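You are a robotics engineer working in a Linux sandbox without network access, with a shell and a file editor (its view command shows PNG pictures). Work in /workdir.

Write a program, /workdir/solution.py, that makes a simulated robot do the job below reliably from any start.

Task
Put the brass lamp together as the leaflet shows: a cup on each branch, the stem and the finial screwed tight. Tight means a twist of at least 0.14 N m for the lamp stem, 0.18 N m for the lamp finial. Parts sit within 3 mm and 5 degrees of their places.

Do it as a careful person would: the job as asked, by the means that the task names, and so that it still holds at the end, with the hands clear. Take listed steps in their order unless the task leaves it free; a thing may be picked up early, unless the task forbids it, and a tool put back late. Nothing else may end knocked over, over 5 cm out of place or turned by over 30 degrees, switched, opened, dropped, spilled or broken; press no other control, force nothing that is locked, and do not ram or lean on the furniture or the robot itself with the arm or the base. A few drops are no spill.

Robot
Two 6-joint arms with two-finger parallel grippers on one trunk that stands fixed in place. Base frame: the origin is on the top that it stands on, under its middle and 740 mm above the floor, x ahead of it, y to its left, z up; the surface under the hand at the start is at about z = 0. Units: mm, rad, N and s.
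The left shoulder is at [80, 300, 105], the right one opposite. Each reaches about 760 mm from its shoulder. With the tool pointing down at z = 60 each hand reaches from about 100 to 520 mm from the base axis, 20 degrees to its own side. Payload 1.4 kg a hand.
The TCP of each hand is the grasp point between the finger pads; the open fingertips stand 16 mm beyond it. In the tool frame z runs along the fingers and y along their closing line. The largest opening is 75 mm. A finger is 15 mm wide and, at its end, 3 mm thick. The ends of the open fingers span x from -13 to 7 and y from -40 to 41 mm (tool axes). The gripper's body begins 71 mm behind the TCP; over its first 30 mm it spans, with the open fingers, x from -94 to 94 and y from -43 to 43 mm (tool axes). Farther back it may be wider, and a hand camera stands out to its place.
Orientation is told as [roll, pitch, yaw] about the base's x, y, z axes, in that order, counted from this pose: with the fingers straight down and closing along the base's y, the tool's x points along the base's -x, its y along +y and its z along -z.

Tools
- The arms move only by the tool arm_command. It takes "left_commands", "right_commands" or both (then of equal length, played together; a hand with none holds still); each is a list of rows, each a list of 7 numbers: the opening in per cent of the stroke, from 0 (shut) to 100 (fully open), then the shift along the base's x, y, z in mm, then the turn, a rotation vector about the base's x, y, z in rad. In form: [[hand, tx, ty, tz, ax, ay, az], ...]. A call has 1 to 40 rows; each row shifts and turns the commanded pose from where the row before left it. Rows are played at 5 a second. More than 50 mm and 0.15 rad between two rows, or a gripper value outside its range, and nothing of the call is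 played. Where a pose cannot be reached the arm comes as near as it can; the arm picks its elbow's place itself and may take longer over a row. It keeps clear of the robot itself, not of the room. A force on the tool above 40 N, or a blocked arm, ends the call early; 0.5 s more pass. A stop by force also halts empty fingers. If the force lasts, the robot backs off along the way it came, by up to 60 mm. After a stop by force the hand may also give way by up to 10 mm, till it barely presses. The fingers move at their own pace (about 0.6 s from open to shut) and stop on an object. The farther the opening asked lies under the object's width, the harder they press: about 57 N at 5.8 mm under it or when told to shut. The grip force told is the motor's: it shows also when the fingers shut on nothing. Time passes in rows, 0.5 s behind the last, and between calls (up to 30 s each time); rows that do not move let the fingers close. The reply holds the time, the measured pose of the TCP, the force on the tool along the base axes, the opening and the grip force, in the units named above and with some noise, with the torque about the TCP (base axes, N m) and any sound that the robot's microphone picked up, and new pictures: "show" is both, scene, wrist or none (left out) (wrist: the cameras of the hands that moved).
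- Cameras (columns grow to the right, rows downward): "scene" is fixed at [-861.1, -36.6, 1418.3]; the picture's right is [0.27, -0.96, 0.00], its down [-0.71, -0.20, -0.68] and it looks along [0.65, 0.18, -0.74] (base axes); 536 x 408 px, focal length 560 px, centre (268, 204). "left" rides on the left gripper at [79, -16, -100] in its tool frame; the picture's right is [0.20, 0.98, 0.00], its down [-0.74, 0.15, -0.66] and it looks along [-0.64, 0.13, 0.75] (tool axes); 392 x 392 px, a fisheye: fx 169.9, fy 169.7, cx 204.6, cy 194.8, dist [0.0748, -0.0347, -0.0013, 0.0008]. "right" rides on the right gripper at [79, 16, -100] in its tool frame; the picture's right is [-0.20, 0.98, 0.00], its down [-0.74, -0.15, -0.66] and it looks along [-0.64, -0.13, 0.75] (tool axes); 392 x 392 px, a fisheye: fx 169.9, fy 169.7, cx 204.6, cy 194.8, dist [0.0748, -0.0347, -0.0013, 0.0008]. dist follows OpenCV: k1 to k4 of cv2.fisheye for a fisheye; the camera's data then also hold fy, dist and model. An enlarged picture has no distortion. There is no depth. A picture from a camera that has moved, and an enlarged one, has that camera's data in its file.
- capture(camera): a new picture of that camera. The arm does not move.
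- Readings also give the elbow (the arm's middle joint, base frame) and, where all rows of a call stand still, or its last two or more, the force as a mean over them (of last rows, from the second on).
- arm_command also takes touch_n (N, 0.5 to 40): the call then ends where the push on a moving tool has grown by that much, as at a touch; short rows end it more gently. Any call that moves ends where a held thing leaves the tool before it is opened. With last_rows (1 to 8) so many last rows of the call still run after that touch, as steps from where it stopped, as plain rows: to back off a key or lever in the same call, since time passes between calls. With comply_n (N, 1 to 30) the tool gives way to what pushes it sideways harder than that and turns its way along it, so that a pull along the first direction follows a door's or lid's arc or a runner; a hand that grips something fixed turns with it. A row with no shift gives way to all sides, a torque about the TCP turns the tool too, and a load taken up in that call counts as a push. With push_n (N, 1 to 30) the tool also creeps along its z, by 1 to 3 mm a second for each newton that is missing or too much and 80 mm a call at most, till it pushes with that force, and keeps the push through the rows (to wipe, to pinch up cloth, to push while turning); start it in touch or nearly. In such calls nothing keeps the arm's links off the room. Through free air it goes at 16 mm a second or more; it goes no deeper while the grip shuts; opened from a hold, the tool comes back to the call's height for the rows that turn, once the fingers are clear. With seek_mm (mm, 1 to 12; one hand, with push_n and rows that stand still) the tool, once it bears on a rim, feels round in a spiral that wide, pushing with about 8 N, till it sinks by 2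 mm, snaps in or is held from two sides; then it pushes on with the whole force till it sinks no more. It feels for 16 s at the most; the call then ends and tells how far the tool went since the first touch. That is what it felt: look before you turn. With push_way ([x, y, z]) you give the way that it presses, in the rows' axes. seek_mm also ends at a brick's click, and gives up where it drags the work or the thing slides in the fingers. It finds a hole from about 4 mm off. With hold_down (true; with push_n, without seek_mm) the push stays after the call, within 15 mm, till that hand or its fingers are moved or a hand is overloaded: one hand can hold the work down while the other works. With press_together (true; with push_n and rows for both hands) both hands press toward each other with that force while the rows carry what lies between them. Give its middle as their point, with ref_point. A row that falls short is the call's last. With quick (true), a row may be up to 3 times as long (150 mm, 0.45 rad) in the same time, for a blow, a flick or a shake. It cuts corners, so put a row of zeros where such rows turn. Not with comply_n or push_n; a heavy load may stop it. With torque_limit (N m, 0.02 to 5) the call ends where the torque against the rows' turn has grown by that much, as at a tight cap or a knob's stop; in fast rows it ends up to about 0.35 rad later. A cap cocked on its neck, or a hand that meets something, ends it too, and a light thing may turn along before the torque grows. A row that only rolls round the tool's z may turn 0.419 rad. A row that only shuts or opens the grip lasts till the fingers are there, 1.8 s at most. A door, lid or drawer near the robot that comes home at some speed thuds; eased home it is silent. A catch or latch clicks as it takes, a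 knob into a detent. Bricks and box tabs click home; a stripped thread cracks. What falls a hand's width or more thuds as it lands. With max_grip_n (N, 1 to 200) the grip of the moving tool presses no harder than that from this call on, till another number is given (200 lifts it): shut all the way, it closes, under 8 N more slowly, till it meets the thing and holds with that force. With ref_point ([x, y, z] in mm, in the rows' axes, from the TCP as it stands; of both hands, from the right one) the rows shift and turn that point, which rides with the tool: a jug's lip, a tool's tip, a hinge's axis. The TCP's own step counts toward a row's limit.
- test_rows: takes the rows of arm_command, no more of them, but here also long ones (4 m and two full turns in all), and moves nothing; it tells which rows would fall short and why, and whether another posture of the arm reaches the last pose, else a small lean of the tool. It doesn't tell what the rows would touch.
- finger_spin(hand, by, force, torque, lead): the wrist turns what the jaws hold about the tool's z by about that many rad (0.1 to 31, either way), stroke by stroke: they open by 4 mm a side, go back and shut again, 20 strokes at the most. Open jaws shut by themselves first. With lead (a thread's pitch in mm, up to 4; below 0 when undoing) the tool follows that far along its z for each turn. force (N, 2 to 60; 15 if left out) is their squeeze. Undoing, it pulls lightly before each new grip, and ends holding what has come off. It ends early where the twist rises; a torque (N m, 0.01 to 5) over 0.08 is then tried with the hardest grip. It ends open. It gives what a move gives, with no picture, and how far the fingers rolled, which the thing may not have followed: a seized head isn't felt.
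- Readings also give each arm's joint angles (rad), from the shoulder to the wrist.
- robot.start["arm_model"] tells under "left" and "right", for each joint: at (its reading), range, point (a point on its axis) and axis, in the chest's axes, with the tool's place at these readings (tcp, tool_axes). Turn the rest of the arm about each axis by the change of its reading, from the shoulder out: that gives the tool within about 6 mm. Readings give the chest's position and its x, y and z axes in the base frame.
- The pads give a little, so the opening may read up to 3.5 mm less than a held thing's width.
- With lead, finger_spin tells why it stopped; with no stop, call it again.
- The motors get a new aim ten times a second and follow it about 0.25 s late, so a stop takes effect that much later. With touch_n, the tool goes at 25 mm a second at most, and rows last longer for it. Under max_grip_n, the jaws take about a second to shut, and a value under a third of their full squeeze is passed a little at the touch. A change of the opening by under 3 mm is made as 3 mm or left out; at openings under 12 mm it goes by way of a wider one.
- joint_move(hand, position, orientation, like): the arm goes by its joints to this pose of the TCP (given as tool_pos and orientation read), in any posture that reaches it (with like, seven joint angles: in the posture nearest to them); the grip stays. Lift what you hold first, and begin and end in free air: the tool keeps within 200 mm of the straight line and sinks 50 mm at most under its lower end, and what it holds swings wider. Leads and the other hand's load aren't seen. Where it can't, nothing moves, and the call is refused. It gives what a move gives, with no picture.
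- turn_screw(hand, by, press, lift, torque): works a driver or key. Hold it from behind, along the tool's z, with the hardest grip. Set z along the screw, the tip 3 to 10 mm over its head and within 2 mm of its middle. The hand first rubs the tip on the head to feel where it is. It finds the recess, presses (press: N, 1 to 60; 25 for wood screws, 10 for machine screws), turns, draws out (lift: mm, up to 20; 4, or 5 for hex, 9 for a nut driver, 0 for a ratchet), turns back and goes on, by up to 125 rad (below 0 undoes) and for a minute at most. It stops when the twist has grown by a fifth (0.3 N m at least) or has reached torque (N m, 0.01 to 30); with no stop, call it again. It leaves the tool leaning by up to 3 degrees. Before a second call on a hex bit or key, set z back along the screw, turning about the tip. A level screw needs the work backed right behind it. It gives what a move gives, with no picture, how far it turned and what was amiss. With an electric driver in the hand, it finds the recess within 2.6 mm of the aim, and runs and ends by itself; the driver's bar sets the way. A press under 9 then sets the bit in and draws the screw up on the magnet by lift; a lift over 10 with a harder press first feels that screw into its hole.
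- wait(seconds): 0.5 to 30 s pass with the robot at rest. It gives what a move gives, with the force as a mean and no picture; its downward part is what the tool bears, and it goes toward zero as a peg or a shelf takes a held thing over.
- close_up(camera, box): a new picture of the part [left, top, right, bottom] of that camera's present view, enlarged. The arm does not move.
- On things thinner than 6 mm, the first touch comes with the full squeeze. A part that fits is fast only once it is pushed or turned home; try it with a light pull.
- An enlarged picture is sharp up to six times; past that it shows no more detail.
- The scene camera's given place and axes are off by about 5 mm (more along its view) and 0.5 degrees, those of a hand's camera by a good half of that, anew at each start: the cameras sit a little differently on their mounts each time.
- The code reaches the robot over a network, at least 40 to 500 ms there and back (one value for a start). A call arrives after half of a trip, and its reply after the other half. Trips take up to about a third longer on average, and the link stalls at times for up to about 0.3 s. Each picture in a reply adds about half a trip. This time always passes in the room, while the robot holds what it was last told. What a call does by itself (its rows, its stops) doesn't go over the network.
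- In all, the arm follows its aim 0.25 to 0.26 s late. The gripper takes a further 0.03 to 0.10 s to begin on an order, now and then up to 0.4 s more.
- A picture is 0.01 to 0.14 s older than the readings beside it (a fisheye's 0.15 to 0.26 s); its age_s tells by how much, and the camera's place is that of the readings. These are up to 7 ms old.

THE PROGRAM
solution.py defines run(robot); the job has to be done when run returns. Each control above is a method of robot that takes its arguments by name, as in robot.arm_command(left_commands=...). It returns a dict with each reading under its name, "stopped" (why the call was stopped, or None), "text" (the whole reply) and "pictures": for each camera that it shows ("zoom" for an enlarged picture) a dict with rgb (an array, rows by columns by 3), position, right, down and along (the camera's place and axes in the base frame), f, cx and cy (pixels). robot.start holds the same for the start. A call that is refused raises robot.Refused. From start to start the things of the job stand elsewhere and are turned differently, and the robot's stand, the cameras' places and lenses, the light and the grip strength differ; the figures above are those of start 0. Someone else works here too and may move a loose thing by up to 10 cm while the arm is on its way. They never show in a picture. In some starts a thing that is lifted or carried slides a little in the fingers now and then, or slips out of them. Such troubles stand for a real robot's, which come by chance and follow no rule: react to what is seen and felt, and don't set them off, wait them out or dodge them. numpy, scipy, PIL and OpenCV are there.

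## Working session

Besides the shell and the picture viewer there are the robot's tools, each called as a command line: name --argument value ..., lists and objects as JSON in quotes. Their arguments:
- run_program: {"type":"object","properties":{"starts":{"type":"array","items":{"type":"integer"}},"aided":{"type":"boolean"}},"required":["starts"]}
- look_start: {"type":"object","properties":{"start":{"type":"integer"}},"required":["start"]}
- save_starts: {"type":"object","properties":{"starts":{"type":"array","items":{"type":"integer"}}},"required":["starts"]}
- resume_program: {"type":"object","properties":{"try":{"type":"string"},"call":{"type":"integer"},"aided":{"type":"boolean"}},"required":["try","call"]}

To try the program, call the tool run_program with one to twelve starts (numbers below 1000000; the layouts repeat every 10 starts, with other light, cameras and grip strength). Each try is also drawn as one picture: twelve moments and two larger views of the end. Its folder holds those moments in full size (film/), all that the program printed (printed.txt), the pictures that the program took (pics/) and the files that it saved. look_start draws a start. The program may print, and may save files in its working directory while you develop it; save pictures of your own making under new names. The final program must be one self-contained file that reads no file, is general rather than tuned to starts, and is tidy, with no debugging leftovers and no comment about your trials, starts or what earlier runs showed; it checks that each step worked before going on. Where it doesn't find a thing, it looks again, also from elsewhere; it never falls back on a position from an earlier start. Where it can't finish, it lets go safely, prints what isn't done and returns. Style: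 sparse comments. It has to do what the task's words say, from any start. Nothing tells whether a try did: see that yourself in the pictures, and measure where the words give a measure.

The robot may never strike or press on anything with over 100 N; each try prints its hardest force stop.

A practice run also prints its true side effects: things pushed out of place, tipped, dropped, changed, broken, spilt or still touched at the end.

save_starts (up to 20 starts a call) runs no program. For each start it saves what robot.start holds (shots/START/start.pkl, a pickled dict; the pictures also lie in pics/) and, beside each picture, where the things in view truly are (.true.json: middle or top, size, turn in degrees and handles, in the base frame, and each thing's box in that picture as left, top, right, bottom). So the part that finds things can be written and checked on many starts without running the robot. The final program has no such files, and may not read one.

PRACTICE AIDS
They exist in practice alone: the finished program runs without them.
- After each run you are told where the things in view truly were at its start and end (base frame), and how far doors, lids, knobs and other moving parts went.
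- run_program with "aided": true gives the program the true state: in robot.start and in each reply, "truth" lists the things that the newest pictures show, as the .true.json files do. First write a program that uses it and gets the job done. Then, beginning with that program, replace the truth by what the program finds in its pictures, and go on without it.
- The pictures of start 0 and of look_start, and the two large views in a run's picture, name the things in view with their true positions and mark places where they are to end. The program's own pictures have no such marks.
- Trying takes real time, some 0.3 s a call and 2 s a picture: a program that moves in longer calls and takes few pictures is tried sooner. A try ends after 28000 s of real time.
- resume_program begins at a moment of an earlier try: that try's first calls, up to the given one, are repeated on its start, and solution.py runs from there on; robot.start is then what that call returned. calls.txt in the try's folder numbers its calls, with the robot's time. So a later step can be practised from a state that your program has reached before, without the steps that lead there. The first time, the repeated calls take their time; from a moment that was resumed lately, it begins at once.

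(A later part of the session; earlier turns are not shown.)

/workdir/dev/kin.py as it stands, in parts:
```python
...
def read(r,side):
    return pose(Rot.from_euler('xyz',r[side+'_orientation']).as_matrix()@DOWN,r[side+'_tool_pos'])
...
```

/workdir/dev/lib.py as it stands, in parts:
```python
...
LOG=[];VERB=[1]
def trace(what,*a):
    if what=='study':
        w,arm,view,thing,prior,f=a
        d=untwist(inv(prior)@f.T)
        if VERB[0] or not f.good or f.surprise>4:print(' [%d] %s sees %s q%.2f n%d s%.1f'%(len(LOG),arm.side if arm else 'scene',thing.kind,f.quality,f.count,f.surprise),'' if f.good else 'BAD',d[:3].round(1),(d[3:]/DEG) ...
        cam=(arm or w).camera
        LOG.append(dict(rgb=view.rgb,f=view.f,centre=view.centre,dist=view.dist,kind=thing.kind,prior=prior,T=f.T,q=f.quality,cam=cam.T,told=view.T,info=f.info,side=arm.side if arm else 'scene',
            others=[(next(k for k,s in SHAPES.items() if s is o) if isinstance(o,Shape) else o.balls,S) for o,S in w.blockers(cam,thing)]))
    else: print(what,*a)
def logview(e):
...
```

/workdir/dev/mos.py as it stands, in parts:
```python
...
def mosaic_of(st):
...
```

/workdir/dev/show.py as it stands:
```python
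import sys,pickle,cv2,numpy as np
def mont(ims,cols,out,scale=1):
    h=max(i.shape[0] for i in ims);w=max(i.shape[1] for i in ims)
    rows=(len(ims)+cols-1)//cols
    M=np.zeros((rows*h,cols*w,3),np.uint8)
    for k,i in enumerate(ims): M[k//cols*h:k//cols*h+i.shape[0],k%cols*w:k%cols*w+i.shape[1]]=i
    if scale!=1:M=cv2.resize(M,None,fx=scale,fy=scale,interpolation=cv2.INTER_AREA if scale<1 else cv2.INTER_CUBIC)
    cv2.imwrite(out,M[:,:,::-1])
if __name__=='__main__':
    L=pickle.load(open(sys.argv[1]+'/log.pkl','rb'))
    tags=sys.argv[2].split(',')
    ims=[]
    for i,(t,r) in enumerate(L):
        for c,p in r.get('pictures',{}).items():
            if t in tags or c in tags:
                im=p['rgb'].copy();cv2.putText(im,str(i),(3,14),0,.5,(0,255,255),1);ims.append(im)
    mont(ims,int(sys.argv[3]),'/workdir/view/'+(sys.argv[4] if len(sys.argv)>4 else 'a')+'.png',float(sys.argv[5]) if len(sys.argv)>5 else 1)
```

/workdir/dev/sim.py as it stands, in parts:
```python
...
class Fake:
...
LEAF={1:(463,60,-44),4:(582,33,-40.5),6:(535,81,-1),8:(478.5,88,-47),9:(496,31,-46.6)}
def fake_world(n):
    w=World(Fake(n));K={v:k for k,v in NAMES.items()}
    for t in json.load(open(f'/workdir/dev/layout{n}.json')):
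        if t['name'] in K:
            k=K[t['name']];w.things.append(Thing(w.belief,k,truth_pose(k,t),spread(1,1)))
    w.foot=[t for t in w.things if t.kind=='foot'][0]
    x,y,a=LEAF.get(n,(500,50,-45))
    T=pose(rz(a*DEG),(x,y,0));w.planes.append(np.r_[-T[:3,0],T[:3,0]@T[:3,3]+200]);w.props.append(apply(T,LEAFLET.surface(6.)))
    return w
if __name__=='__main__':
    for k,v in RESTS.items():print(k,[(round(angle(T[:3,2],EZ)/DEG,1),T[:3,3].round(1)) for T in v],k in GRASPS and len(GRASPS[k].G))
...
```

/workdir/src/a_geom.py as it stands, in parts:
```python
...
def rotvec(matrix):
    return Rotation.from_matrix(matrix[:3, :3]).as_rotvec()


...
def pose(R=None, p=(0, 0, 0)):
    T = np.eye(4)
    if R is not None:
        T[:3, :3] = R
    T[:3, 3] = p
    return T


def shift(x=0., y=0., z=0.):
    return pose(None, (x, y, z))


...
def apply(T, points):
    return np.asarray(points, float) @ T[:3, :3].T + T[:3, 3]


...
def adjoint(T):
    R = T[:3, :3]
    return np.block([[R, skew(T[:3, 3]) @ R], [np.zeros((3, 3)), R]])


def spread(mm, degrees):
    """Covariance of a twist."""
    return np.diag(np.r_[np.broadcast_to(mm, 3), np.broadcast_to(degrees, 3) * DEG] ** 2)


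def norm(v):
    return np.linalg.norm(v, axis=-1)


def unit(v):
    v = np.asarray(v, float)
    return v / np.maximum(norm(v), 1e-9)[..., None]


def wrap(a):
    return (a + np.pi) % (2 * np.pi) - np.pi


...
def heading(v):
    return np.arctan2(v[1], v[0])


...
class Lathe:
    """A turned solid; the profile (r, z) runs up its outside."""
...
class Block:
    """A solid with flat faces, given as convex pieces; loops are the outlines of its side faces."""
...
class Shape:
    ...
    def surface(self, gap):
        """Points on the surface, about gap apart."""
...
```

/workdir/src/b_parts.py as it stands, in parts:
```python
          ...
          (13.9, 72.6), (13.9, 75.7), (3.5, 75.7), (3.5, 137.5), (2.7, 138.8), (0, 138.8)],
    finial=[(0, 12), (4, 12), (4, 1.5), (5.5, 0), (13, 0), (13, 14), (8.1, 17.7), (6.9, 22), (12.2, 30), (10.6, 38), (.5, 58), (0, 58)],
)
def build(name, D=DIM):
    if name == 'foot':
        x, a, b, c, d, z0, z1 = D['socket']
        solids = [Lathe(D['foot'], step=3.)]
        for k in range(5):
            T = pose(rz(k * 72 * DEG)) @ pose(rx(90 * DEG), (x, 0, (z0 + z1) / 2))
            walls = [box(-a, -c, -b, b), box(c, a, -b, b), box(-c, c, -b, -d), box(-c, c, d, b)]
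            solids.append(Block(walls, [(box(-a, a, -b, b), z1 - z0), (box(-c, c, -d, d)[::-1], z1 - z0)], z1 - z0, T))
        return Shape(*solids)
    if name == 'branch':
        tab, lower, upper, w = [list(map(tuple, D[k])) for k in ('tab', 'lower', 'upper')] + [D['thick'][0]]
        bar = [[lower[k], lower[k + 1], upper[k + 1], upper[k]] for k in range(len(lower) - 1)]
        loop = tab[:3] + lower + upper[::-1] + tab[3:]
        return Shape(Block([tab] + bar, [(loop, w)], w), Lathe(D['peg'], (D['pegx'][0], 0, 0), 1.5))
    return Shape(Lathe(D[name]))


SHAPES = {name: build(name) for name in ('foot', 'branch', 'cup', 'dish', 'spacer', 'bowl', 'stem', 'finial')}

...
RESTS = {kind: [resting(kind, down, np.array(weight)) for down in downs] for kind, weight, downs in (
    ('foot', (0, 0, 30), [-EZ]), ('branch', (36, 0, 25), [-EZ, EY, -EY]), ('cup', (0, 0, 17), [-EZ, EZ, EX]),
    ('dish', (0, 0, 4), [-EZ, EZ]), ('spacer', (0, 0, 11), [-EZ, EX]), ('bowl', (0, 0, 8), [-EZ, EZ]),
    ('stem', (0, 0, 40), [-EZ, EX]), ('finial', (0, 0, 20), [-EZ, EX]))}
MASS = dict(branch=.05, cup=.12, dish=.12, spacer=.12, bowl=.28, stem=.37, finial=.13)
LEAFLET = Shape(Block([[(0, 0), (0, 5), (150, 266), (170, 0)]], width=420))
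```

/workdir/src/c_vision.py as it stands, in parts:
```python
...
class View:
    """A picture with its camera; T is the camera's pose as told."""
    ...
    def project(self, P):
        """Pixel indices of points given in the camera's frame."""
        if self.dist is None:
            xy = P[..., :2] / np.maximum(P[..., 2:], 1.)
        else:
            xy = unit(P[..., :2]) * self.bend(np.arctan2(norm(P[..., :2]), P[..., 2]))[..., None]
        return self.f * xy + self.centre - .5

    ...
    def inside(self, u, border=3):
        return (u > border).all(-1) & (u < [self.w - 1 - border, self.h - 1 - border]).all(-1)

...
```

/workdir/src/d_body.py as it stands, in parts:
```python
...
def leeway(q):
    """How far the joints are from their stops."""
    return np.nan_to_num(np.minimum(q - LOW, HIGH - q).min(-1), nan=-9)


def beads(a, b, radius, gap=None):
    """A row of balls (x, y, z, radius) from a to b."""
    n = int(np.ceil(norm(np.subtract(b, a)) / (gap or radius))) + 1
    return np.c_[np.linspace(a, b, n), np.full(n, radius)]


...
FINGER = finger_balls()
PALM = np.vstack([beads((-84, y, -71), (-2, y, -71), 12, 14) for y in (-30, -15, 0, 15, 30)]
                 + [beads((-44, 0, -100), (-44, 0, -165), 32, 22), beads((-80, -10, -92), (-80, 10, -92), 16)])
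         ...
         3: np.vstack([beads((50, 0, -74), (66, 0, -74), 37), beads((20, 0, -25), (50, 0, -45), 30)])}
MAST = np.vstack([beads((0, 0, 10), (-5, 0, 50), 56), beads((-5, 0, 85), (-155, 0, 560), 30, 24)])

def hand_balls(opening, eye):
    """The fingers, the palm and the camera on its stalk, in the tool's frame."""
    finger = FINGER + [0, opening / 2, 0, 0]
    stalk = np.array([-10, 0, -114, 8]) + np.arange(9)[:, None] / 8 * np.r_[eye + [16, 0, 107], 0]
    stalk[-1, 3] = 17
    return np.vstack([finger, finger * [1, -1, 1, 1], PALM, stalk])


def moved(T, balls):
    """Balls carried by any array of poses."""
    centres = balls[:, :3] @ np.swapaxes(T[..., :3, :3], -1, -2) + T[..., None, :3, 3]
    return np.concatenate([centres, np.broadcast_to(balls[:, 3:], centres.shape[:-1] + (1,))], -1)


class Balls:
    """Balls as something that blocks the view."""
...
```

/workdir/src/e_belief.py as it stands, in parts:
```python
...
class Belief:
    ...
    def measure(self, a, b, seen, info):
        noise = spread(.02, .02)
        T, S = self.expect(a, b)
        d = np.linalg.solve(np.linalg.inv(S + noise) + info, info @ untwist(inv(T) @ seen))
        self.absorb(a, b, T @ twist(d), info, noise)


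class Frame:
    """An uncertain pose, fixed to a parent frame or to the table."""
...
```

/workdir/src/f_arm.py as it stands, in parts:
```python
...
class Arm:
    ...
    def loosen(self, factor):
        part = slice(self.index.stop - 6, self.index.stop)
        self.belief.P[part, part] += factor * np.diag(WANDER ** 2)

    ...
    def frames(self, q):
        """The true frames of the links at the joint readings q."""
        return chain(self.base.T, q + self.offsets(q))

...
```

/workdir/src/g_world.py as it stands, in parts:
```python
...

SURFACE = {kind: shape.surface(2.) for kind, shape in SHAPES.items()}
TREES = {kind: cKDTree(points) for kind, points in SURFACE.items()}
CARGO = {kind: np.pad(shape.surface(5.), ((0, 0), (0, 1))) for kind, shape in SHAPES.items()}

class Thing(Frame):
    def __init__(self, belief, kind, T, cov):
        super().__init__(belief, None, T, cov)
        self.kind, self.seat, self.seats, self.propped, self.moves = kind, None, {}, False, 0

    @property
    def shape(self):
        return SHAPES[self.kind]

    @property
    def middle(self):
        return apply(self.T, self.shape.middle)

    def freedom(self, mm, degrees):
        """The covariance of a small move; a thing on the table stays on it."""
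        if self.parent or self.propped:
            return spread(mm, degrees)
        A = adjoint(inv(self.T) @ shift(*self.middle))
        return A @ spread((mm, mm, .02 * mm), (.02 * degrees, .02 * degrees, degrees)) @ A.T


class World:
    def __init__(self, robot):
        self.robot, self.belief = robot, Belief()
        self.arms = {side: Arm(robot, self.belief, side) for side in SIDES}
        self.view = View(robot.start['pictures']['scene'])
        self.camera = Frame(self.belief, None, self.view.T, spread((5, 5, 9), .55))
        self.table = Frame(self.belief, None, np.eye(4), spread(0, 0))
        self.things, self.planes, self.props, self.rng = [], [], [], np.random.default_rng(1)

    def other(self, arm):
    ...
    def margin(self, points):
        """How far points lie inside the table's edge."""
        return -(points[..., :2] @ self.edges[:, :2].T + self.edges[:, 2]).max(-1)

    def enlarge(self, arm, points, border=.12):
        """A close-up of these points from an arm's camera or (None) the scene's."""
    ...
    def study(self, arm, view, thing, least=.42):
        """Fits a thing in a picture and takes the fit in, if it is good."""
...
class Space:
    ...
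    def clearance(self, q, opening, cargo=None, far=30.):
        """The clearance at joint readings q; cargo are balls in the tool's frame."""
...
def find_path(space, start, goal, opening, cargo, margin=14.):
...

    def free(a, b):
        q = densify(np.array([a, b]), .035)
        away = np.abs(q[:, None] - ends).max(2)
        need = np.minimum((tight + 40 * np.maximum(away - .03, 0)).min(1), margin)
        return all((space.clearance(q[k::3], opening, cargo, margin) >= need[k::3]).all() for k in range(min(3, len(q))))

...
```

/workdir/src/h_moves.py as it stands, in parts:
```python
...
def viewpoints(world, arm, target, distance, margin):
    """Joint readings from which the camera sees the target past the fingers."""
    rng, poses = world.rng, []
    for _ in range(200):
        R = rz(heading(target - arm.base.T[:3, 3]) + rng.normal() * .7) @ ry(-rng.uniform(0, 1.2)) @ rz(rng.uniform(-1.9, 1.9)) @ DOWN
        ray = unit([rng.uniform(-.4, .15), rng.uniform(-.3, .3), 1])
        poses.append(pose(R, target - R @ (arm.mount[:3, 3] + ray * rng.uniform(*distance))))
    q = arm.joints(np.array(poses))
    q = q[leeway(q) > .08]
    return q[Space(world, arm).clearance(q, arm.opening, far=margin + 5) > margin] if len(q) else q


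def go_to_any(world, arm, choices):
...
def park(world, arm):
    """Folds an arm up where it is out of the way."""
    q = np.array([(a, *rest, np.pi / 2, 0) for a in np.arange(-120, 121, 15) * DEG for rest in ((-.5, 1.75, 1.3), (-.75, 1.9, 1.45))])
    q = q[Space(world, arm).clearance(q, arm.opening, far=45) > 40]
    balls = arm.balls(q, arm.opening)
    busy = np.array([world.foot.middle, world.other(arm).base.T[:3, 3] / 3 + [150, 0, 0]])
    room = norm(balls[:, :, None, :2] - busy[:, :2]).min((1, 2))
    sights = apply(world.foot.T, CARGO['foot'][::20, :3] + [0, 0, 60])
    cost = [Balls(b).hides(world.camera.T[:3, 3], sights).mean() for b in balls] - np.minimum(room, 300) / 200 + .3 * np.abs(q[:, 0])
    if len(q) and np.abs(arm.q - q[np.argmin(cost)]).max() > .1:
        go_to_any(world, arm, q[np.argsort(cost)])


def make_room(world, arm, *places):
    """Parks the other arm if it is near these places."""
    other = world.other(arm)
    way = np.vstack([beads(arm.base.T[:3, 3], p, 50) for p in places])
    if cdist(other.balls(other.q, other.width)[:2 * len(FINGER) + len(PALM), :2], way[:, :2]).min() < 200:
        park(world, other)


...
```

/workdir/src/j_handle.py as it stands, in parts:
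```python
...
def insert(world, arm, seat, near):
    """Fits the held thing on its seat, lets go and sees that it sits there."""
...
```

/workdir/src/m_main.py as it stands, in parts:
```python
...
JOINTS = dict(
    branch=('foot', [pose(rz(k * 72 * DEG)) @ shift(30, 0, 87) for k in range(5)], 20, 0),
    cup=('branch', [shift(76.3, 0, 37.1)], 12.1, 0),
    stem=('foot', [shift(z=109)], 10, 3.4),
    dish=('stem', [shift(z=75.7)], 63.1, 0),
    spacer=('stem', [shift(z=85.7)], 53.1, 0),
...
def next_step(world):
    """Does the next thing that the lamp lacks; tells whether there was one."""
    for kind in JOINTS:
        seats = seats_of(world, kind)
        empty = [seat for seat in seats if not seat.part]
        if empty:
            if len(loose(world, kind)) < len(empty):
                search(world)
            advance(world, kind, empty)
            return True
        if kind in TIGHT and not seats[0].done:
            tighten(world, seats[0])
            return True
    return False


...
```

View /workdir/view/a.png

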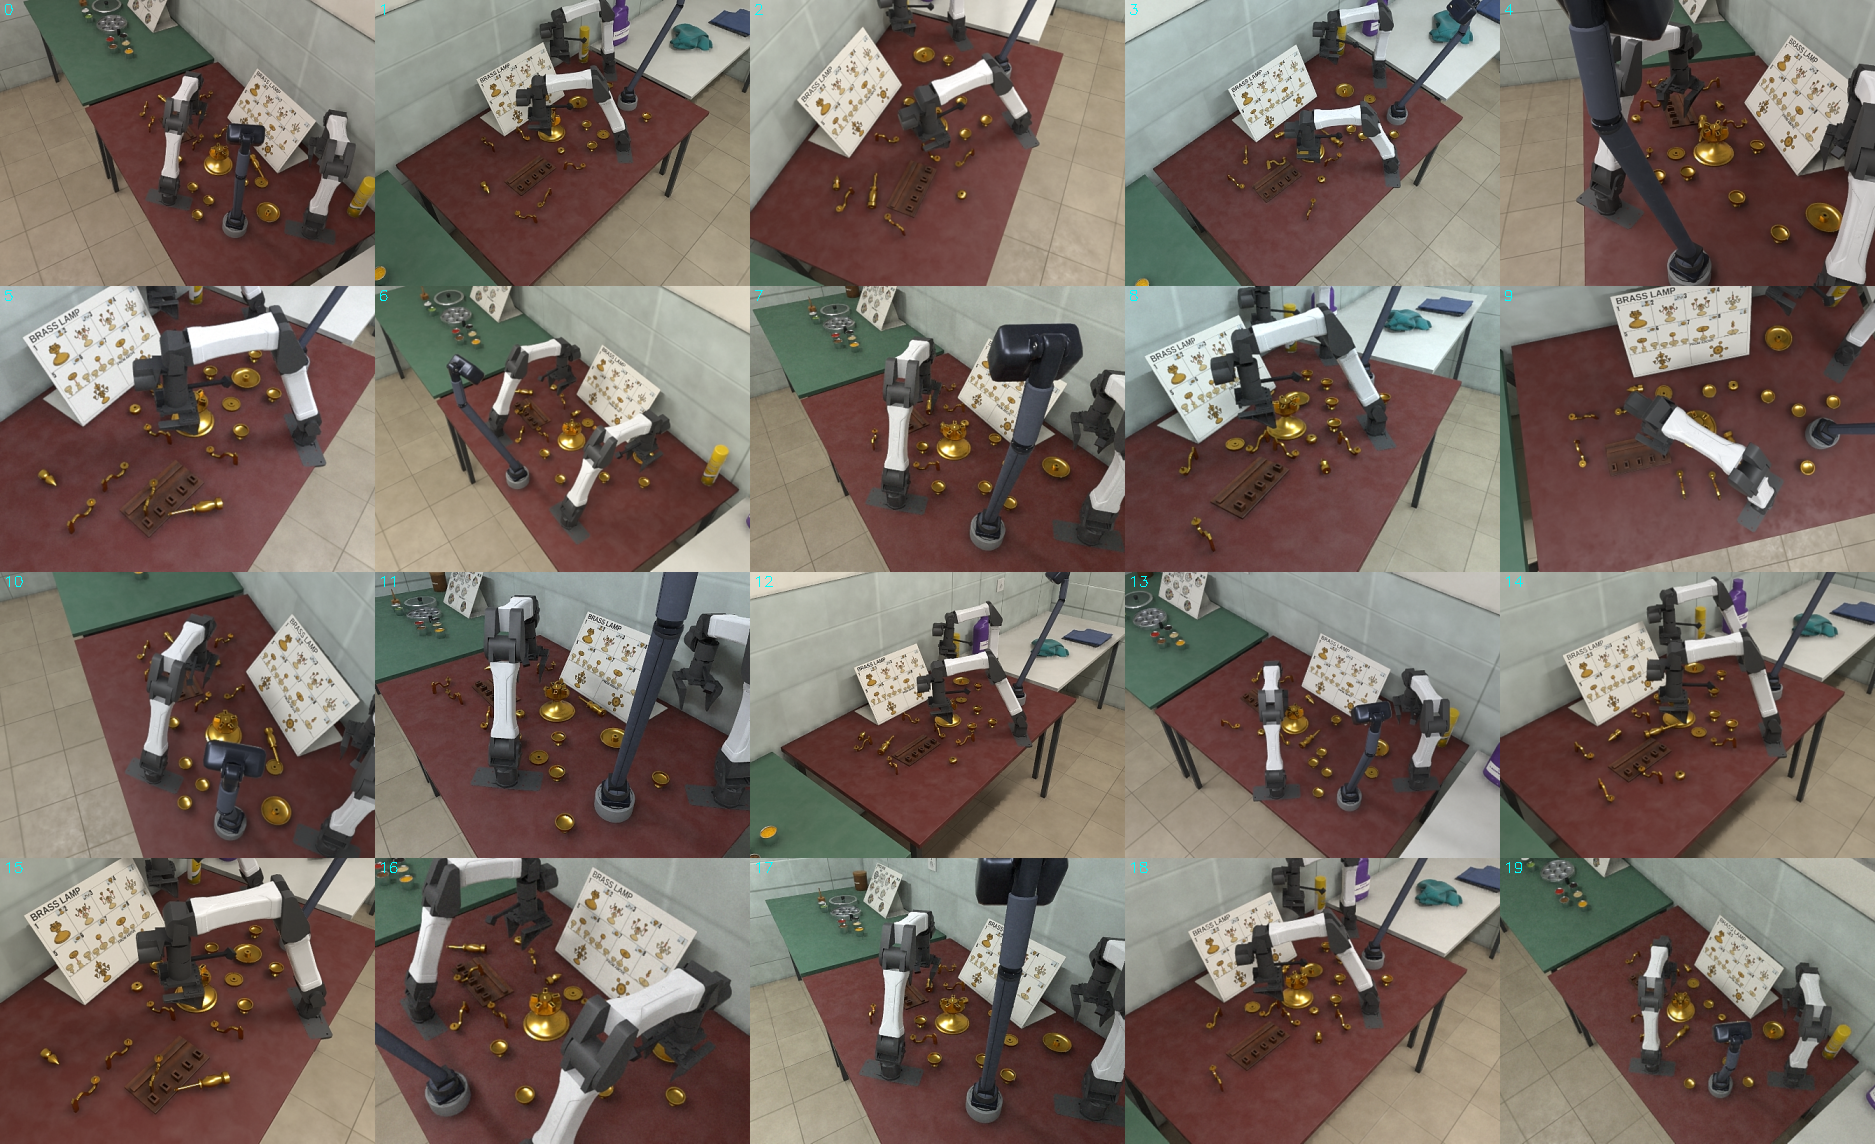

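```bash
cd /workdir/dev; export OMP_NUM_THREADS=1; cat > t.py <<'E'
from mos import *
from show import mont
ims=[]
for st,zs in ((29,(6,14,26)),(25,(6,14,26))):
    v,sc,L=mosaic_of(st);T=pose(rz(-135*DEG),(488,389,0))
    for z in zs:
        g=np.dstack([*np.meshgrid(np.arange(-130,130,.5),np.arange(-75,75,.5)),np.full((300,520),z)])
        u=v.project(apply(inv(v.T)@T,g)).astype(np.float32);im=cv2.remap(v.rgb,u,None,cv2.INTER_CUBIC)
        im=np.clip(im*1.7,0,255).astype(np.uint8)
        for x in range(-120,121,20):
            for y in range(-60,61,20):cv2.circle(im,(2*x+260,2*y+150),1,(0,255,255),-1)
        ims.append(im)
mont(ims,3,'/workdir/view/a.png')
for st in (20,21,22,23,24,25,26,27,28,29,11,15):
    v,sc,L=mosaic_of(st);I=np.log(cv2.GaussianBlur(v.rgb.astype(np.float32),(0,0),1)+10);rg,gb=I[...,0]-I[...,1],I[...,1]-I[...,2]
    red=(rg>.3)&(gb<.2);print(st,'table rg',np.percentile(rg[red],[5,50,95]),'gb',np.percentile(gb[red],[1,50,99]),end=' ')
    for name,pts in (('rack',apply(pose(rz(-135*DEG),(488,389,6)),beads((-90,0,0),(90,0,0),5)[:,:3])),):
        u=v.project(apply(inv(v.T),pts)).astype(int);u=u[v.inside(u)];print(name,np.percentile(rg[u[:,1],u[:,0]],[25,75]),np.percentile(gb[u[:,1],u[:,0]],[25,75]) if len(u) else '')
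E
python t.py
```

```text
20 table rg [0.41 0.48 0.55] gb [0.02 0.05 0.15] rack [0.3  0.34] [0.16 0.19]
21 table rg [0.36 0.45 0.53] gb [0.02 0.06 0.12] rack [0.45 0.48] [0.06 0.08]
22 table rg [0.41 0.48 0.55] gb [-0.59  0.05  0.17] rack [0.36 0.4 ] [0.19 0.23]
23 table rg [0.35 0.44 0.52] gb [0.02 0.05 0.18] rack [0.46 0.5 ] [0.05 0.06]
24 table rg [0.38 0.44 0.51] gb [0.02 0.05 0.15] rack [0.24 0.32] [0.1  0.16]
25 table rg [0.45 0.52 0.59] gb [-0.45  0.11  0.17] rack [0.41 0.47] [0.28 0.38]
26 table rg [0.41 0.49 0.55] gb [0.04 0.07 0.11] rack [0.45 0.49] [0.07 0.09]
27 table rg [0.43 0.48 0.55] gb [0.02 0.05 0.1 ] rack [0.07 0.48] [0.06 0.34]
28 table rg [0.38 0.47 0.53] gb [-0.59  0.06  0.12] rack [0.36 0.41] [0.24 0.3 ]
29 table rg [0.42 0.49 0.56] gb [0.04 0.07 0.16] rack [0.34 0.43] [0.19 0.27]
11 table rg [0.38 0.45 0.52] gb [-0.01  0.02  0.07] rack [-0.    0.47] [-0.    0.03]
15 table rg [0.43 0.5  0.57] gb [0.06 0.09 0.17] rack [0.37 0.42] [0.21 0.28]
```

View /workdir/view/a.png

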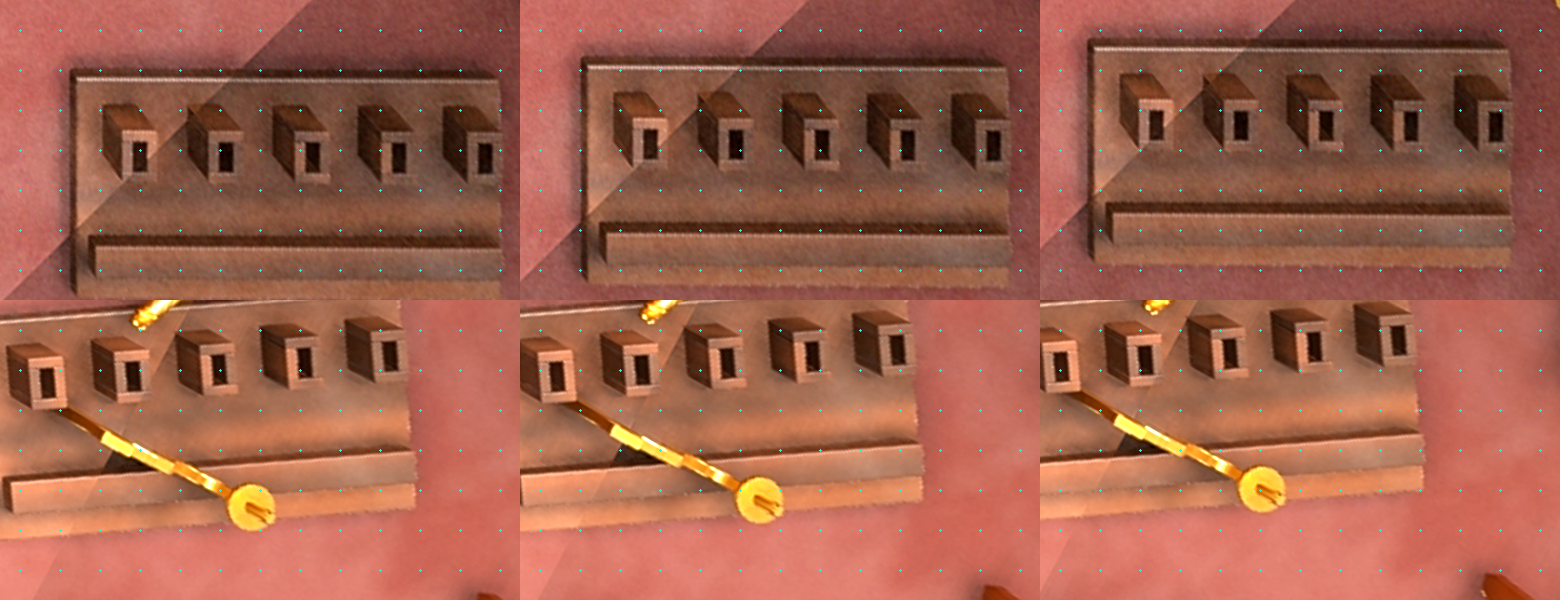

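```bash
cd /workdir; python - <<'E'
s=open('src/b_parts.py').read()
s=s.replace("    finial=[(0, 12)","    can=[(0, 0), (28.5, 0), (28.5, 212), (25, 216), (0, 216)],\n    finial=[(0, 12)")
s=s.replace("""    return Shape(Lathe(D[name]))
""","""    if name == 'rack':
        bars = [(box(-105, 105, 0, 6), 110, 0), (box(-100, 100, 6, 14), 16, 31)]
        bars += [(box(x - 9, x + 9, 6, 26), 24, -32) for x in range(-84, 85, 42)]
        return Shape(*[Block([side], [(side, w)], w, shift(y=y), 4.) for side, w, y in bars])
    return Shape(Lathe(D[name]))
""")
s=s.replace("'stem', 'finial')}","'stem', 'finial', 'rack', 'can')}")
s=s.replace("('finial', (0, 0, 20), [-EZ, EX]))}","('finial', (0, 0, 20), [-EZ, EX]),\n    ('rack', (0, 0, 4), [-EZ]), ('can', (0, 0, 99), [-EZ]))}")
s=s.replace("LEAFLET = Shape(Block([[(0, 0), (0, 5), (150, 266), (170, 0)]], width=420))","LEAN = np.array([150., 0, 266])\nLEAFLET = Shape(Block([[(0, 0), (150, 266), (170, 0)]], width=420))")
open('src/b_parts.py','w').write(s)

s=open('src/g_world.py').read()
s=s.replace("SURFACE = {kind: shape.surface(2.) for kind, shape in SHAPES.items()}","SURFACE = {kind: shape.surface(3. if shape.radius > 100 else 2.) for kind, shape in SHAPES.items()}\nLEAFLET_POINTS = LEAFLET.surface(7.)")
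s=s.replace("        self.things, self.planes, self.props, self.rng = [], [], [], np.random.default_rng(1)\n","""        self.things, self.rng = [], np.random.default_rng(1)
        self.foot = self.leaflet = self.wall = self.edges = self.last_seen = None

    @property
    def props(self):
        return [apply(self.leaflet.T, LEAFLET_POINTS)] if self.leaflet else []

    @property
    def planes(self):
        return [np.r_[-self.wall.T[:3, 0], self.wall.T[:3, 0] @ self.wall.T[:3, 3]]] if self.wall else []

    @property
    def focus(self):
        return self.foot.middle if self.foot else np.mean([t.middle for t in self.things] + [[350, 0, 60]], 0)
""")
s=s.replace('''        return all((space.clearance(q[k::3]''','''        if (height(q) < np.minimum((low + 170 * np.maximum(away - .12, 0)).min(1), 62)).any():
            return False
        return all((space.clearance(q[k::3]''')
s=s.replace('''    def free(a, b):''','''    def height(q):
        balls = moved(space.arm.frames(q)[:, 6], hand_balls(opening, space.arm.mount[:3, 3]))
        return (balls[..., 2] - balls[..., 3]).min(1)

    low = height(ends) - 2

    def free(a, b):''')
s=s.replace("self.kind, self.seat, self.seats, self.propped, self.moves = kind, None, {}, False, 0","self.kind, self.seat, self.seats = kind, None, {}\n        self.propped, self.moves, self.trust = False, 0, 1.")
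s=s.replace('''        if self.parent or self.propped:
            return spread(mm, degrees)
        A = adjoint(inv(self.T) @ shift(*self.middle))
        return A @ spread((mm, mm, .02 * mm), (.02 * degrees, .02 * degrees, degrees)) @ A.T
''','''        flat = not (self.parent or self.propped)
        return about(self.shape, self.T, spread(mm * np.array([1, 1, .02 ** flat]), degrees * np.array([.02 ** flat, .02 ** flat, 1])))
''')
s=s.replace('''class Thing(Frame):''','''def about(shape, T, cov):
    """A covariance of moves about a shape's middle along the table's axes, as one of its twists."""
    A = adjoint(inv(T) @ shift(*apply(T, shape.middle)))
    return A @ cov @ A.T


class Thing(Frame):''')
open('src/g_world.py','w').write(s)

s=open('src/h_moves.py').read()
s=s.replace("    q = q[leeway(q) > .08]\n","    q = q[leeway(q) > .08]\n    balls = arm.balls(q, arm.opening)[:, :2 * len(FINGER) + len(PALM) + 9]\n    q = q[(balls[..., 2] - balls[..., 3]).min(1) > 55 + margin]\n")
s=s.replace("np.array([world.foot.middle, world.other","np.array([world.focus, world.other")
s=s.replace("sights = apply(world.foot.T, CARGO['foot'][::20, :3] + [0, 0, 60])","sights = world.focus + world.rng.normal(size=(60, 3)) * [70, 70, 40]")
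open('src/h_moves.py','w').write(s)
s=open('src/d_body.py').read()
s=s.replace("beads((-5, 0, 85), (-155, 0, 560), 30, 24)])","beads((-5, 0, 85), (-155, 0, 560), 30, 24), beads((-155, 0, 560), (-155, 0, 720), 40)])")
open('src/d_body.py','w').write(s)
E
cat > src/l_find.py <<'E'
# ---------------------------------------------------------------- finding things

COUNTS = dict(foot=1, branch=5, cup=5, stem=1, dish=1, spacer=1, bowl=1, finial=1, rack=1, can=1)
YAWS = dict(foot=np.arange(0, 72, 12), branch=np.arange(0, 360, 7.5), stem=np.arange(0, 360, 7.5), rack=np.arange(0, 360, 5))


def colours(view):
    """Masks of the brass, the wood and the table in a picture."""
    level = np.log(cv2.GaussianBlur(view.rgb.astype(np.float32), (0, 0), 1) + 10)
    red, yellow = level[..., 0] - level[..., 1], level[..., 1] - level[..., 2]
    glint = (level[..., 0] > 5.5) & (yellow > .15)
    brass = ((yellow > .5) | glint) & (red > -.03)
    dull = ~brass & (red > .22) & (yellow > -.15)
    hue = cv2.GaussianBlur(yellow - .4 * red, (0, 0), 1.5)
    wood = dull & (hue > np.percentile(np.r_[hue[dull], -.1], 30) + .09)
    return brass, wood, dull & ~wood


def morph(mask, how, size):
    return cv2.morphologyEx(mask.astype(np.uint8), how, cv2.getStructuringElement(cv2.MORPH_ELLIPSE, (size, size))) > 0


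def on_level(view, camera, pixels, z):
    """Where the rays of these pixels meet the height z."""
    rays = view.rays(pixels) @ camera[:3, :3].T
    return camera[:3, 3] + rays * (z - camera[2, 3]) / np.minimum(rays[..., 2:], -.02)


def covered(world, view, camera, things):
    """The pixels that the robot, the leaflet or these things take up."""
    mask, back = np.zeros((view.h, view.w), np.uint8), inv(camera)
    solids = [apply(t.T, t.shape.faces) for t in things] + ([apply(world.leaflet.T, LEAFLET.faces)] if world.leaflet else [])
    for face in apply(back, np.concatenate(solids + [np.zeros((0, 3, 3))])):
        if face[:, 2].min() > 10:
            cv2.fillConvexPoly(mask, np.clip(view.project(face), -9999, 9999).round().astype(np.int32), 1)
    balls = moved(back, np.vstack([arm.balls(arm.q, arm.width) for arm in world.arms.values()] + [MAST]))
    balls = balls[(balls[:, 2] > balls[:, 3] + 25)]
    robot = np.zeros_like(mask)
    for u, r in zip(np.clip(view.project(balls[:, :3]), -9999, 9999), view.f * balls[:, 3] / balls[:, 2]):
        cv2.circle(robot, tuple(u.round().astype(int)), int(r), 1, -1)
    return mask > 0, robot > 0


def find_leaflet(world):
    """The leaflet by its bright outline, then the table's edge and the wall behind it."""
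    view, camera = world.view, world.camera.T
    _, robot = covered(world, view, camera, [])
    grey = cv2.morphologyEx(view.rgb.min(2), cv2.MORPH_CLOSE, np.ones((5, 5), np.uint8))
    shade = np.where(robot, np.nan, np.log(cv2.GaussianBlur(grey.astype(np.float32), (0, 0), .7) + 10))
    up, steps = unit(LEAN), np.linspace(.07, .93, 7)
    rim = [(420 * (s - .5) * EY + end * LEAN, out) for s in steps for end, out in ((0, -up), (1, up))]
    rim += [(210 * side * EY + s * LEAN, side * EY) for s in steps for side in (-1, 1)]
    rim, out = np.array(rim).transpose(1, 0, 2)
    most = np.where(out[:, 2] < 0, 1., .4)
    best = np.array([500., 0, 0])
    for spans, step, turn, band in (((15, 22, 15), 22, 5, 20), ((5, 5, 4), 8, 2, 10), ((4, 4, 4), 2.5, .6, 5)):
        grid = best + np.stack(np.meshgrid(*[np.arange(-n, n + 1) for n in spans]), -1).reshape(-1, 3) * [step, step, turn * DEG]
        scores = np.zeros(len(grid))
        for a in np.unique(grid[:, 2]):
            which = grid[:, 2] == a
            points = np.array([rim - band * out, rim + band * out]) @ rz(a).T + grid[which, None, None] * [1, 1, 0]
            u = view.project(apply(inv(camera), points)).reshape(which.sum(), -1, 2).astype(np.float32)
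            seen = cv2.remap(shade, u, None, cv2.INTER_NEAREST, borderValue=np.nan).reshape(-1, 2, len(rim))
            scores[which] = np.nan_to_num(np.clip(seen[:, 0] - seen[:, 1], -most, most), nan=.04).mean(1)
        best = grid[np.argmax(scores)]
    T = pose(rz(best[2]), best * [1, 1, 0])
    trace('leaflet', best / [1, 1, DEG], scores.max())
    if scores.max() < .12:
        return False
    world.leaflet = Frame(world.belief, None, T, spread((30, 30, .1), (.1, .1, 3)))
    world.belief.measure(world.camera, world.leaflet, inv(camera) @ T, np.linalg.inv(spread((3, 3, 50), (5, 5, 1))))
    count, labels, stats, _ = cv2.connectedComponentsWithStats(morph(colours(view)[2], cv2.MORPH_OPEN, 5).astype(np.uint8))
    pixels = np.argwhere(np.isin(labels, [k for k in range(1, count) if stats[k, 4] > 250]))[:, ::-1]
    ground = on_level(view, camera, pixels, 0)[:, :2]
    hull = ConvexHull(ground[norm(ground) < 1500])
    world.edges = hull.equations
    back = -(world.edges[:, :2] @ T[:2, 3] + world.edges[:, 2])
    length = norm(np.diff(hull.points[hull.simplices], axis=1)[:, 0]) * (world.edges[:, :2] @ T[:2, 0] > .98) * (back > 120) * (back < 320)
    k = np.argmax(length)
    wall = pose(rz(heading(world.edges[k])), T[:3, 3]) @ shift(back[k]) if length[k] > 250 else T @ shift(LEAN[0] + 20)
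    world.wall = Frame(world.belief, world.leaflet, inv(T) @ wall, spread(0, 0))
    return True


def guesses(view, camera, blob, ground, kinds):
    """Poses of parts whose outline covers a blob and spares the bare ground, the best first."""
    centre = np.argwhere(blob).mean(0)[::-1]
    back, found = inv(camera), []
    scale = min(apply(back, on_level(view, camera, centre, 15))[2] / view.f / (3. if 'rack' in kinds else 1.6), 1)
    blob, ground = (cv2.resize(m.astype(np.float32), None, fx=scale, fy=scale, interpolation=cv2.INTER_AREA) for m in (blob, ground))
    rows, columns = np.nonzero(blob > .3)
    low, high = np.array([columns.min(), rows.min()]), np.array([columns.max(), rows.max()]) + 1
    pad = 170
    inside, around = np.pad(1.15 * blob - .85 * ground - .15, pad, constant_values=-.15), np.pad(-blob, pad)
    for kind in kinds:
        for way, rest in enumerate(RESTS[kind]):
            height = apply(rest, SHAPES[kind].middle)[2]
            spot = on_level(view, camera, centre, height) * [1, 1, 0]
            for yaw in YAWS.get(kind, np.arange(0, 360, 15)) if kind in ('foot', 'branch', 'rack') or abs(rest[2, 2]) < .9 else [0]:
                T = pose(rz(yaw * DEG), spot) @ rest
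                u = (view.project(apply(back @ T, SURFACE[kind])) + .5) * scale - .5
                corner = u.min(0).round().astype(int) - 3
                u = (u - corner).round().astype(int)
                if u.max() > 2 * pad - 10:
                    continue
                shape = np.zeros(u.max(0)[::-1] + 4, np.uint8)
                shape[u[:, 1], u[:, 0]] = 1
                shape = cv2.morphologyEx(shape, cv2.MORPH_CLOSE, np.ones((2, 2), np.uint8)).astype(np.float32)
                area, size = shape.sum(), np.array(shape.shape[::-1])
                if not .3 < blob.sum() / area < 12:
                    break
                ring = cv2.dilate(shape, np.ones((5, 5), np.uint8)) - shape
                a = np.maximum(np.minimum(low, high - size) - 5 + pad, 0)
                b = np.maximum(high, low + size) + 5 + pad
                score = sum(cv2.matchTemplate(image[a[1]:b[1], a[0]:b[0]], kernel / kernel.sum(), cv2.TM_CCORR)
                            for image, kernel in ((inside, shape), (around, ring)))
                _, top, _, at = cv2.minMaxLoc(score)
                place = on_level(view, camera, centre + (a - pad + at - corner) / scale, height) * [1, 1, 0]
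                found.append((top + .25 * min(area / blob.sum(), 1), kind, way, yaw, shift(*place - spot) @ T))
    chosen = []
    for guess in sorted(found, key=lambda g: -g[0]):
        alike = [c for c in chosen if c[1] == guess[1]]
        if len(alike) < 6 and (guess[1] == 'foot' or not any(c[2] == guess[2] and abs(wrap((c[3] - guess[3]) * DEG)) < .25 for c in alike)):
            chosen.append(guess)
    return [c for c in chosen[:11] if c[0] > max(chosen[0][0] - .3, .25)]


def identify(world, arm, view, blob, ground, kinds):
    """Adds the thing that explains a blob best, if any does."""
    camera = (arm or world).camera
    back, fits = inv(camera.T), []
    others = [(t.shape, back @ t.T) for t in world.things]
    others.append((Balls(np.vstack([a.balls(a.q, a.width) for a in world.arms.values()] + [MAST])), back))

    def tried(score, kind, way, T, cov):
        sight = np.r_[inv(back @ T)[:3, 3], 0, 0, 0]
        found = fit(view, SHAPES[kind], back @ T, about(SHAPES[kind], T, cov) + np.outer(sight, sight) * .008 ** 2, others, 1)
        return found.quality + .3 * score - .03 * (way > 0 and kind not in ('stem', 'finial')), found, score, kind, way

    for score, kind, way, _, T in guesses(view, camera.T, blob, ground, kinds):
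        fits.append(tried(score, kind, way, T, spread((3, 3, .5), (1, 1, 5))) + (T, False))
    for _, found, score, kind, way, T, _ in sorted(fits, key=lambda f: -f[0])[:3]:
        if found.quality < .6 and kind in JOINTS:
            merit, *rest = tried(score, kind, way, T, spread(4, 8))
            fits.append((merit - .08, *rest, T, True))
    merit, found, score, kind, way, T, propped = max(fits, key=lambda f: f[0], default=[0] * 7)
    trace('identify', world, arm, view, sorted(fits, key=lambda f: -f[0]))
    if merit < .62:
        return None
    seen = camera.T @ found.T
    flat = pose(rz(rotvec(seen[:3, :3] @ T[:3, :3].T)[2])) @ T
    middle = apply(flat, SHAPES[kind].middle)
    place = on_level(view, camera.T, view.project(apply(found.T, SHAPES[kind].middle)), middle[2])
    thing = Thing(world.belief, kind, seen if propped else shift(*place - middle) @ flat, spread(.15, .25))
    rack = [t for t in world.things if t.kind == 'rack']
    thing.propped = propped or any((np.abs(apply(inv(t.T) @ thing.T, SURFACE[kind])[:, :2]) < [108, 58]).all(1).any() for t in rack)
    thing.loosen(about(thing.shape, thing.T, spread((25, 25, 10 * thing.propped), (6 * thing.propped, 6 * thing.propped, 8))))
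    world.belief.measure(camera, thing, found.T, np.linalg.inv(spread(1 + .008 * norm(found.T[:3, 3]), 4)))
    world.things.append(thing)
    thing.trust = merit
    world.study(arm, view, thing)
    return thing


def unexplained(world, arm, view):
    """Blobs of wood or brass on the table that no known thing accounts for: (mask, bare ground, kinds)."""
    camera = (arm or world).camera.T
    brass, wood, table = colours(view)
    known, robot = covered(world, view, camera, [t for t in world.things if t.kind != 'rack'])
    grain = norm(on_level(view, camera, np.array([view.w, view.h]) / 2, 0) - camera[:3, 3]) / view.f
    size = int(np.clip(4 / grain, 1, 9)) * 2 + 1
    known = morph(known, cv2.MORPH_DILATE, size)
    brass = morph(brass, cv2.MORPH_CLOSE, size) & ~known
    jobs = [(brass, (wood | table) & ~brass, [k for k in COUNTS if k != 'rack'], 110)]
    if not any(t.kind == 'rack' for t in world.things):
        plank = morph(morph(wood & ~morph(brass | known, cv2.MORPH_DILATE, size), cv2.MORPH_OPEN, size), cv2.MORPH_CLOSE, 4 * size + 1)
        jobs.insert(0, (plank, table & ~plank, ['rack'], 4000))
    blobs = []
    for mask, ground, kinds, least in jobs:
        count, labels, stats, centres = cv2.connectedComponentsWithStats(mask.astype(np.uint8))
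        for k in 1 + np.argsort(-stats[1:, 4]):
            place, blob = on_level(view, camera, centres[k], 15), labels == k
            if stats[k, 4] * (norm(place - camera[:3, 3]) / view.f) ** 2 > least and norm(place) < 1150:
                if ground[morph(blob, cv2.MORPH_DILATE, 2 * size + 1) & ~blob].mean() > .2:
                    blobs.append((blob, ground, kinds))
    return blobs


def scan(world, arm, view):
    """Identifies what a picture shows that is not known yet, each blob in a close-up of its own."""
    camera, done = (arm or world).camera, []
    for _ in range(25):
        places = [(on_level(view, camera.T, np.argwhere(b)[::7, ::-1], 10), kinds) for b, _, kinds in unexplained(world, arm, view)]
        places = [(p, kinds) for p, kinds in places if all(norm(p.mean(0) - d) > 10 for d in done)]
        if not places:
            break
        points, kinds = places[0]
        done.append(points.mean(0))
        close = world.enlarge(arm, np.vstack([points + 18 * step for step in (EX, -EX, EY, -EY)]))
        u = close.project(apply(inv(camera.T), points)).astype(int)
        u = u[close.inside(u)]
        blobs = [b for b in unexplained(world, arm, close) if b[2] == kinds and b[0][u[:, 1], u[:, 0]].sum() > .15 * len(u)]
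        if blobs:
            identify(world, arm, close, *blobs[0])
    for kind, count in COUNTS.items():
        for thing in sorted((t for t in world.things if t.kind == kind), key=lambda t: -t.trust - 9 * bool(t.parent))[count:]:
            world.things.remove(thing)
    world.foot = next((t for t in world.things if t.kind == 'foot'), None)


def scan_scene(world):
    for x in np.linspace(0, .62, 3):
        for y in np.linspace(0, .62, 3):
            box = np.array([x, y, x + .38, y + .38]) * np.tile([world.view.w, world.view.h], 2)
            if missing(world, COUNTS):
                scan(world, None, View(world.robot.close_up(camera='scene', box=box.tolist())['pictures']['zoom']))


def scan_round(world, arm, place):
    ring = place * [1, 1, 0] + 150 * SPINS[::3, :3, 0]
    scan(world, arm, world.enlarge(arm, ring, 0))


def missing(world, kinds):
    return [kind for kind in kinds if sum(t.kind == kind for t in world.things) < COUNTS[kind]]


def search(world, kinds):
    """Looks for missing things: where one was last seen, with the scene camera, then all over with the hands."""
    ready = [arm for arm in world.arms.values() if arm.calibrated and not arm.held]
    near = world.focus if world.last_seen is None else world.last_seen
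    for arm in ready:
        if norm(arm.T[:3, 3] - near) < 200:
            scan_round(world, arm, near)
    if missing(world, kinds):
        scan_scene(world)
    grid = np.stack(np.meshgrid(np.arange(-100, 850, 170.), np.arange(-700, 800, 170.), [10.]), -1).reshape(-1, 3)
    grid = grid[world.margin(grid) > -120]
    places = [near * [1, 1, 0]] * 2 + sorted(grid, key=lambda p: norm(p - near))
    for n, place in enumerate(places):
        if not missing(world, kinds):
            return True
        arm = min(world.arms.values(), key=lambda a: norm(a.base.T[:3, 3] - place) - 330 * a.calibrated)
        if 130 < norm(arm.base.T[:2, 3] - place[:2]) < 800 and not arm.held:
            make_room(world, arm, place)
            q = viewpoints(world, arm, place, (240, 380), 25 if arm.calibrated else 45)
            steep = arm.frames(q)[:, 6, 2, :3] @ arm.mount[:3, 2]
            if go_to_any(world, arm, q[np.argsort(2 * steep + .3 * norm(q - arm.q) * (n != 1))]):
                scan_round(world, arm, place)
                if n % 6 == 1 and missing(world, kinds):
                    scan_scene(world)
    return not missing(world, kinds)
E
sed -i '/^COUNTS = /d' src/m_main.py; sed -i 's/                search(world)/                search(world, [kind])/' src/m_main.py
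cd dev; python - <<'E'
s=open('lib.py').read()
s=s.replace("    else: print(what,*a)","""    elif what=='identify':
        w,arm,view,fits=a
        if VERB[0] or not fits or fits[0][0]<.75:print(' [%d] identify'%len(LOG),*(apply((arm or w).camera.T@fits[0][1].T,SHAPES[fits[0][3]].middle).round() if fits else []),*['%s%d%s %.2f(q%.2f s%.2f)'%(f[3],f[4],'p'*f[6],f[0],f[1].quality,f[2]) for f in fits[:3]])
        f=fits[0] if fits else None
        LOG.append(dict(rgb=view.rgb,f=view.f,centre=view.centre,dist=view.dist,kind=f and f[3],T=f and f[1].T,q=f[0] if f else 0,cam=(arm or w).camera.T,told=view.T,side=arm.side if arm else 'scene',others=[]))
    else: print(what,*a)""")
a=s.index("    LEAF={");b=s.index("    return w\n")
s=s[:a]+"    find_leaflet(w)\n"+s[b:]
open('lib.py','w').write(s)
s=open('sim.py').read()
a=s.index("    x,y,a=LEAF");b=s.index("    return w\n")
s=s[:a]+"    find_leaflet(w)\n"+s[b:]
open('sim.py','w').write(s)
E
export OMP_NUM_THREADS=1; cat > t.py <<'E'
from sim import *
from show import mont
ims=[]
for n in range(20):
    w=World(Fake(n));t0=time.time();print(n,end=' ');find_leaflet(w);v=w.view;im=v.rgb.copy()
    def line(P,c):cv2.polylines(im,[v.project(apply(inv(v.T),P)).round().astype(np.int32)],False,c,1,cv2.LINE_AA)
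    line(apply(w.leaflet.T,[210*EY,-210*EY,LEAN-210*EY,LEAN+210*EY,210*EY]),(0,0,255));line(apply(w.wall.T,beads(-500*EY,500*EY,50)[:,:3]),(0,255,0))
    ims.append(cv2.resize(im,None,fx=.7,fy=.7,interpolation=cv2.INTER_AREA))
print(time.time()-t0);mont(ims,5,'/workdir/view/a.png')
E
python t.py
```

```text
0 leaflet [469.5  16.  -45.2] 0.3845246641976493
1 leaflet [456.5  93.5 -44.4] 0.35005670785903936
2 leaflet [569.    8.  -48.4] 0.4895980017525809
3 leaflet [550.5  27.5 -45.6] 0.5355677093778338
4 leaflet [604.5  39.  -42.4] 0.44739566666739317
5 leaflet [571.5   3.5 -45.2] 0.3760307318823678
6 leaflet [549.5 102.   -2.2] 0.35119296414511547
7 leaflet [522.   45.  -47.6] 0.2883649267469134
8 leaflet [472.5  86.  -44.6] 0.36249798638480046
9 leaflet [497.   33.5 -45. ] 0.47376342160361157
10 leaflet [489.5  10.5 -45.6] 0.5344974415642875
11 leaflet [466.5  73.5 -43.8] 0.3248017971856253
12 leaflet [583.  -16.  -49.4] 0.4335399920599801
13 leaflet [547.   31.  -45.8] 0.4304625804083688
14 leaflet [588.   49.5 -43.8] 0.4187955127443586
15 leaflet [553.   19.5 -44.4] 0.3902739027568272
16 leaflet [536.   78.   -1.4] 0.36994759287152973
17 leaflet [504.5  38.5 -45.6] 0.34670167173658095
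18 leaflet [489.   77.  -46.6] 0.39359849180494033
19 leaflet [514.   30.  -45.6] 0.5216646841594151
0.1165475845336914
```

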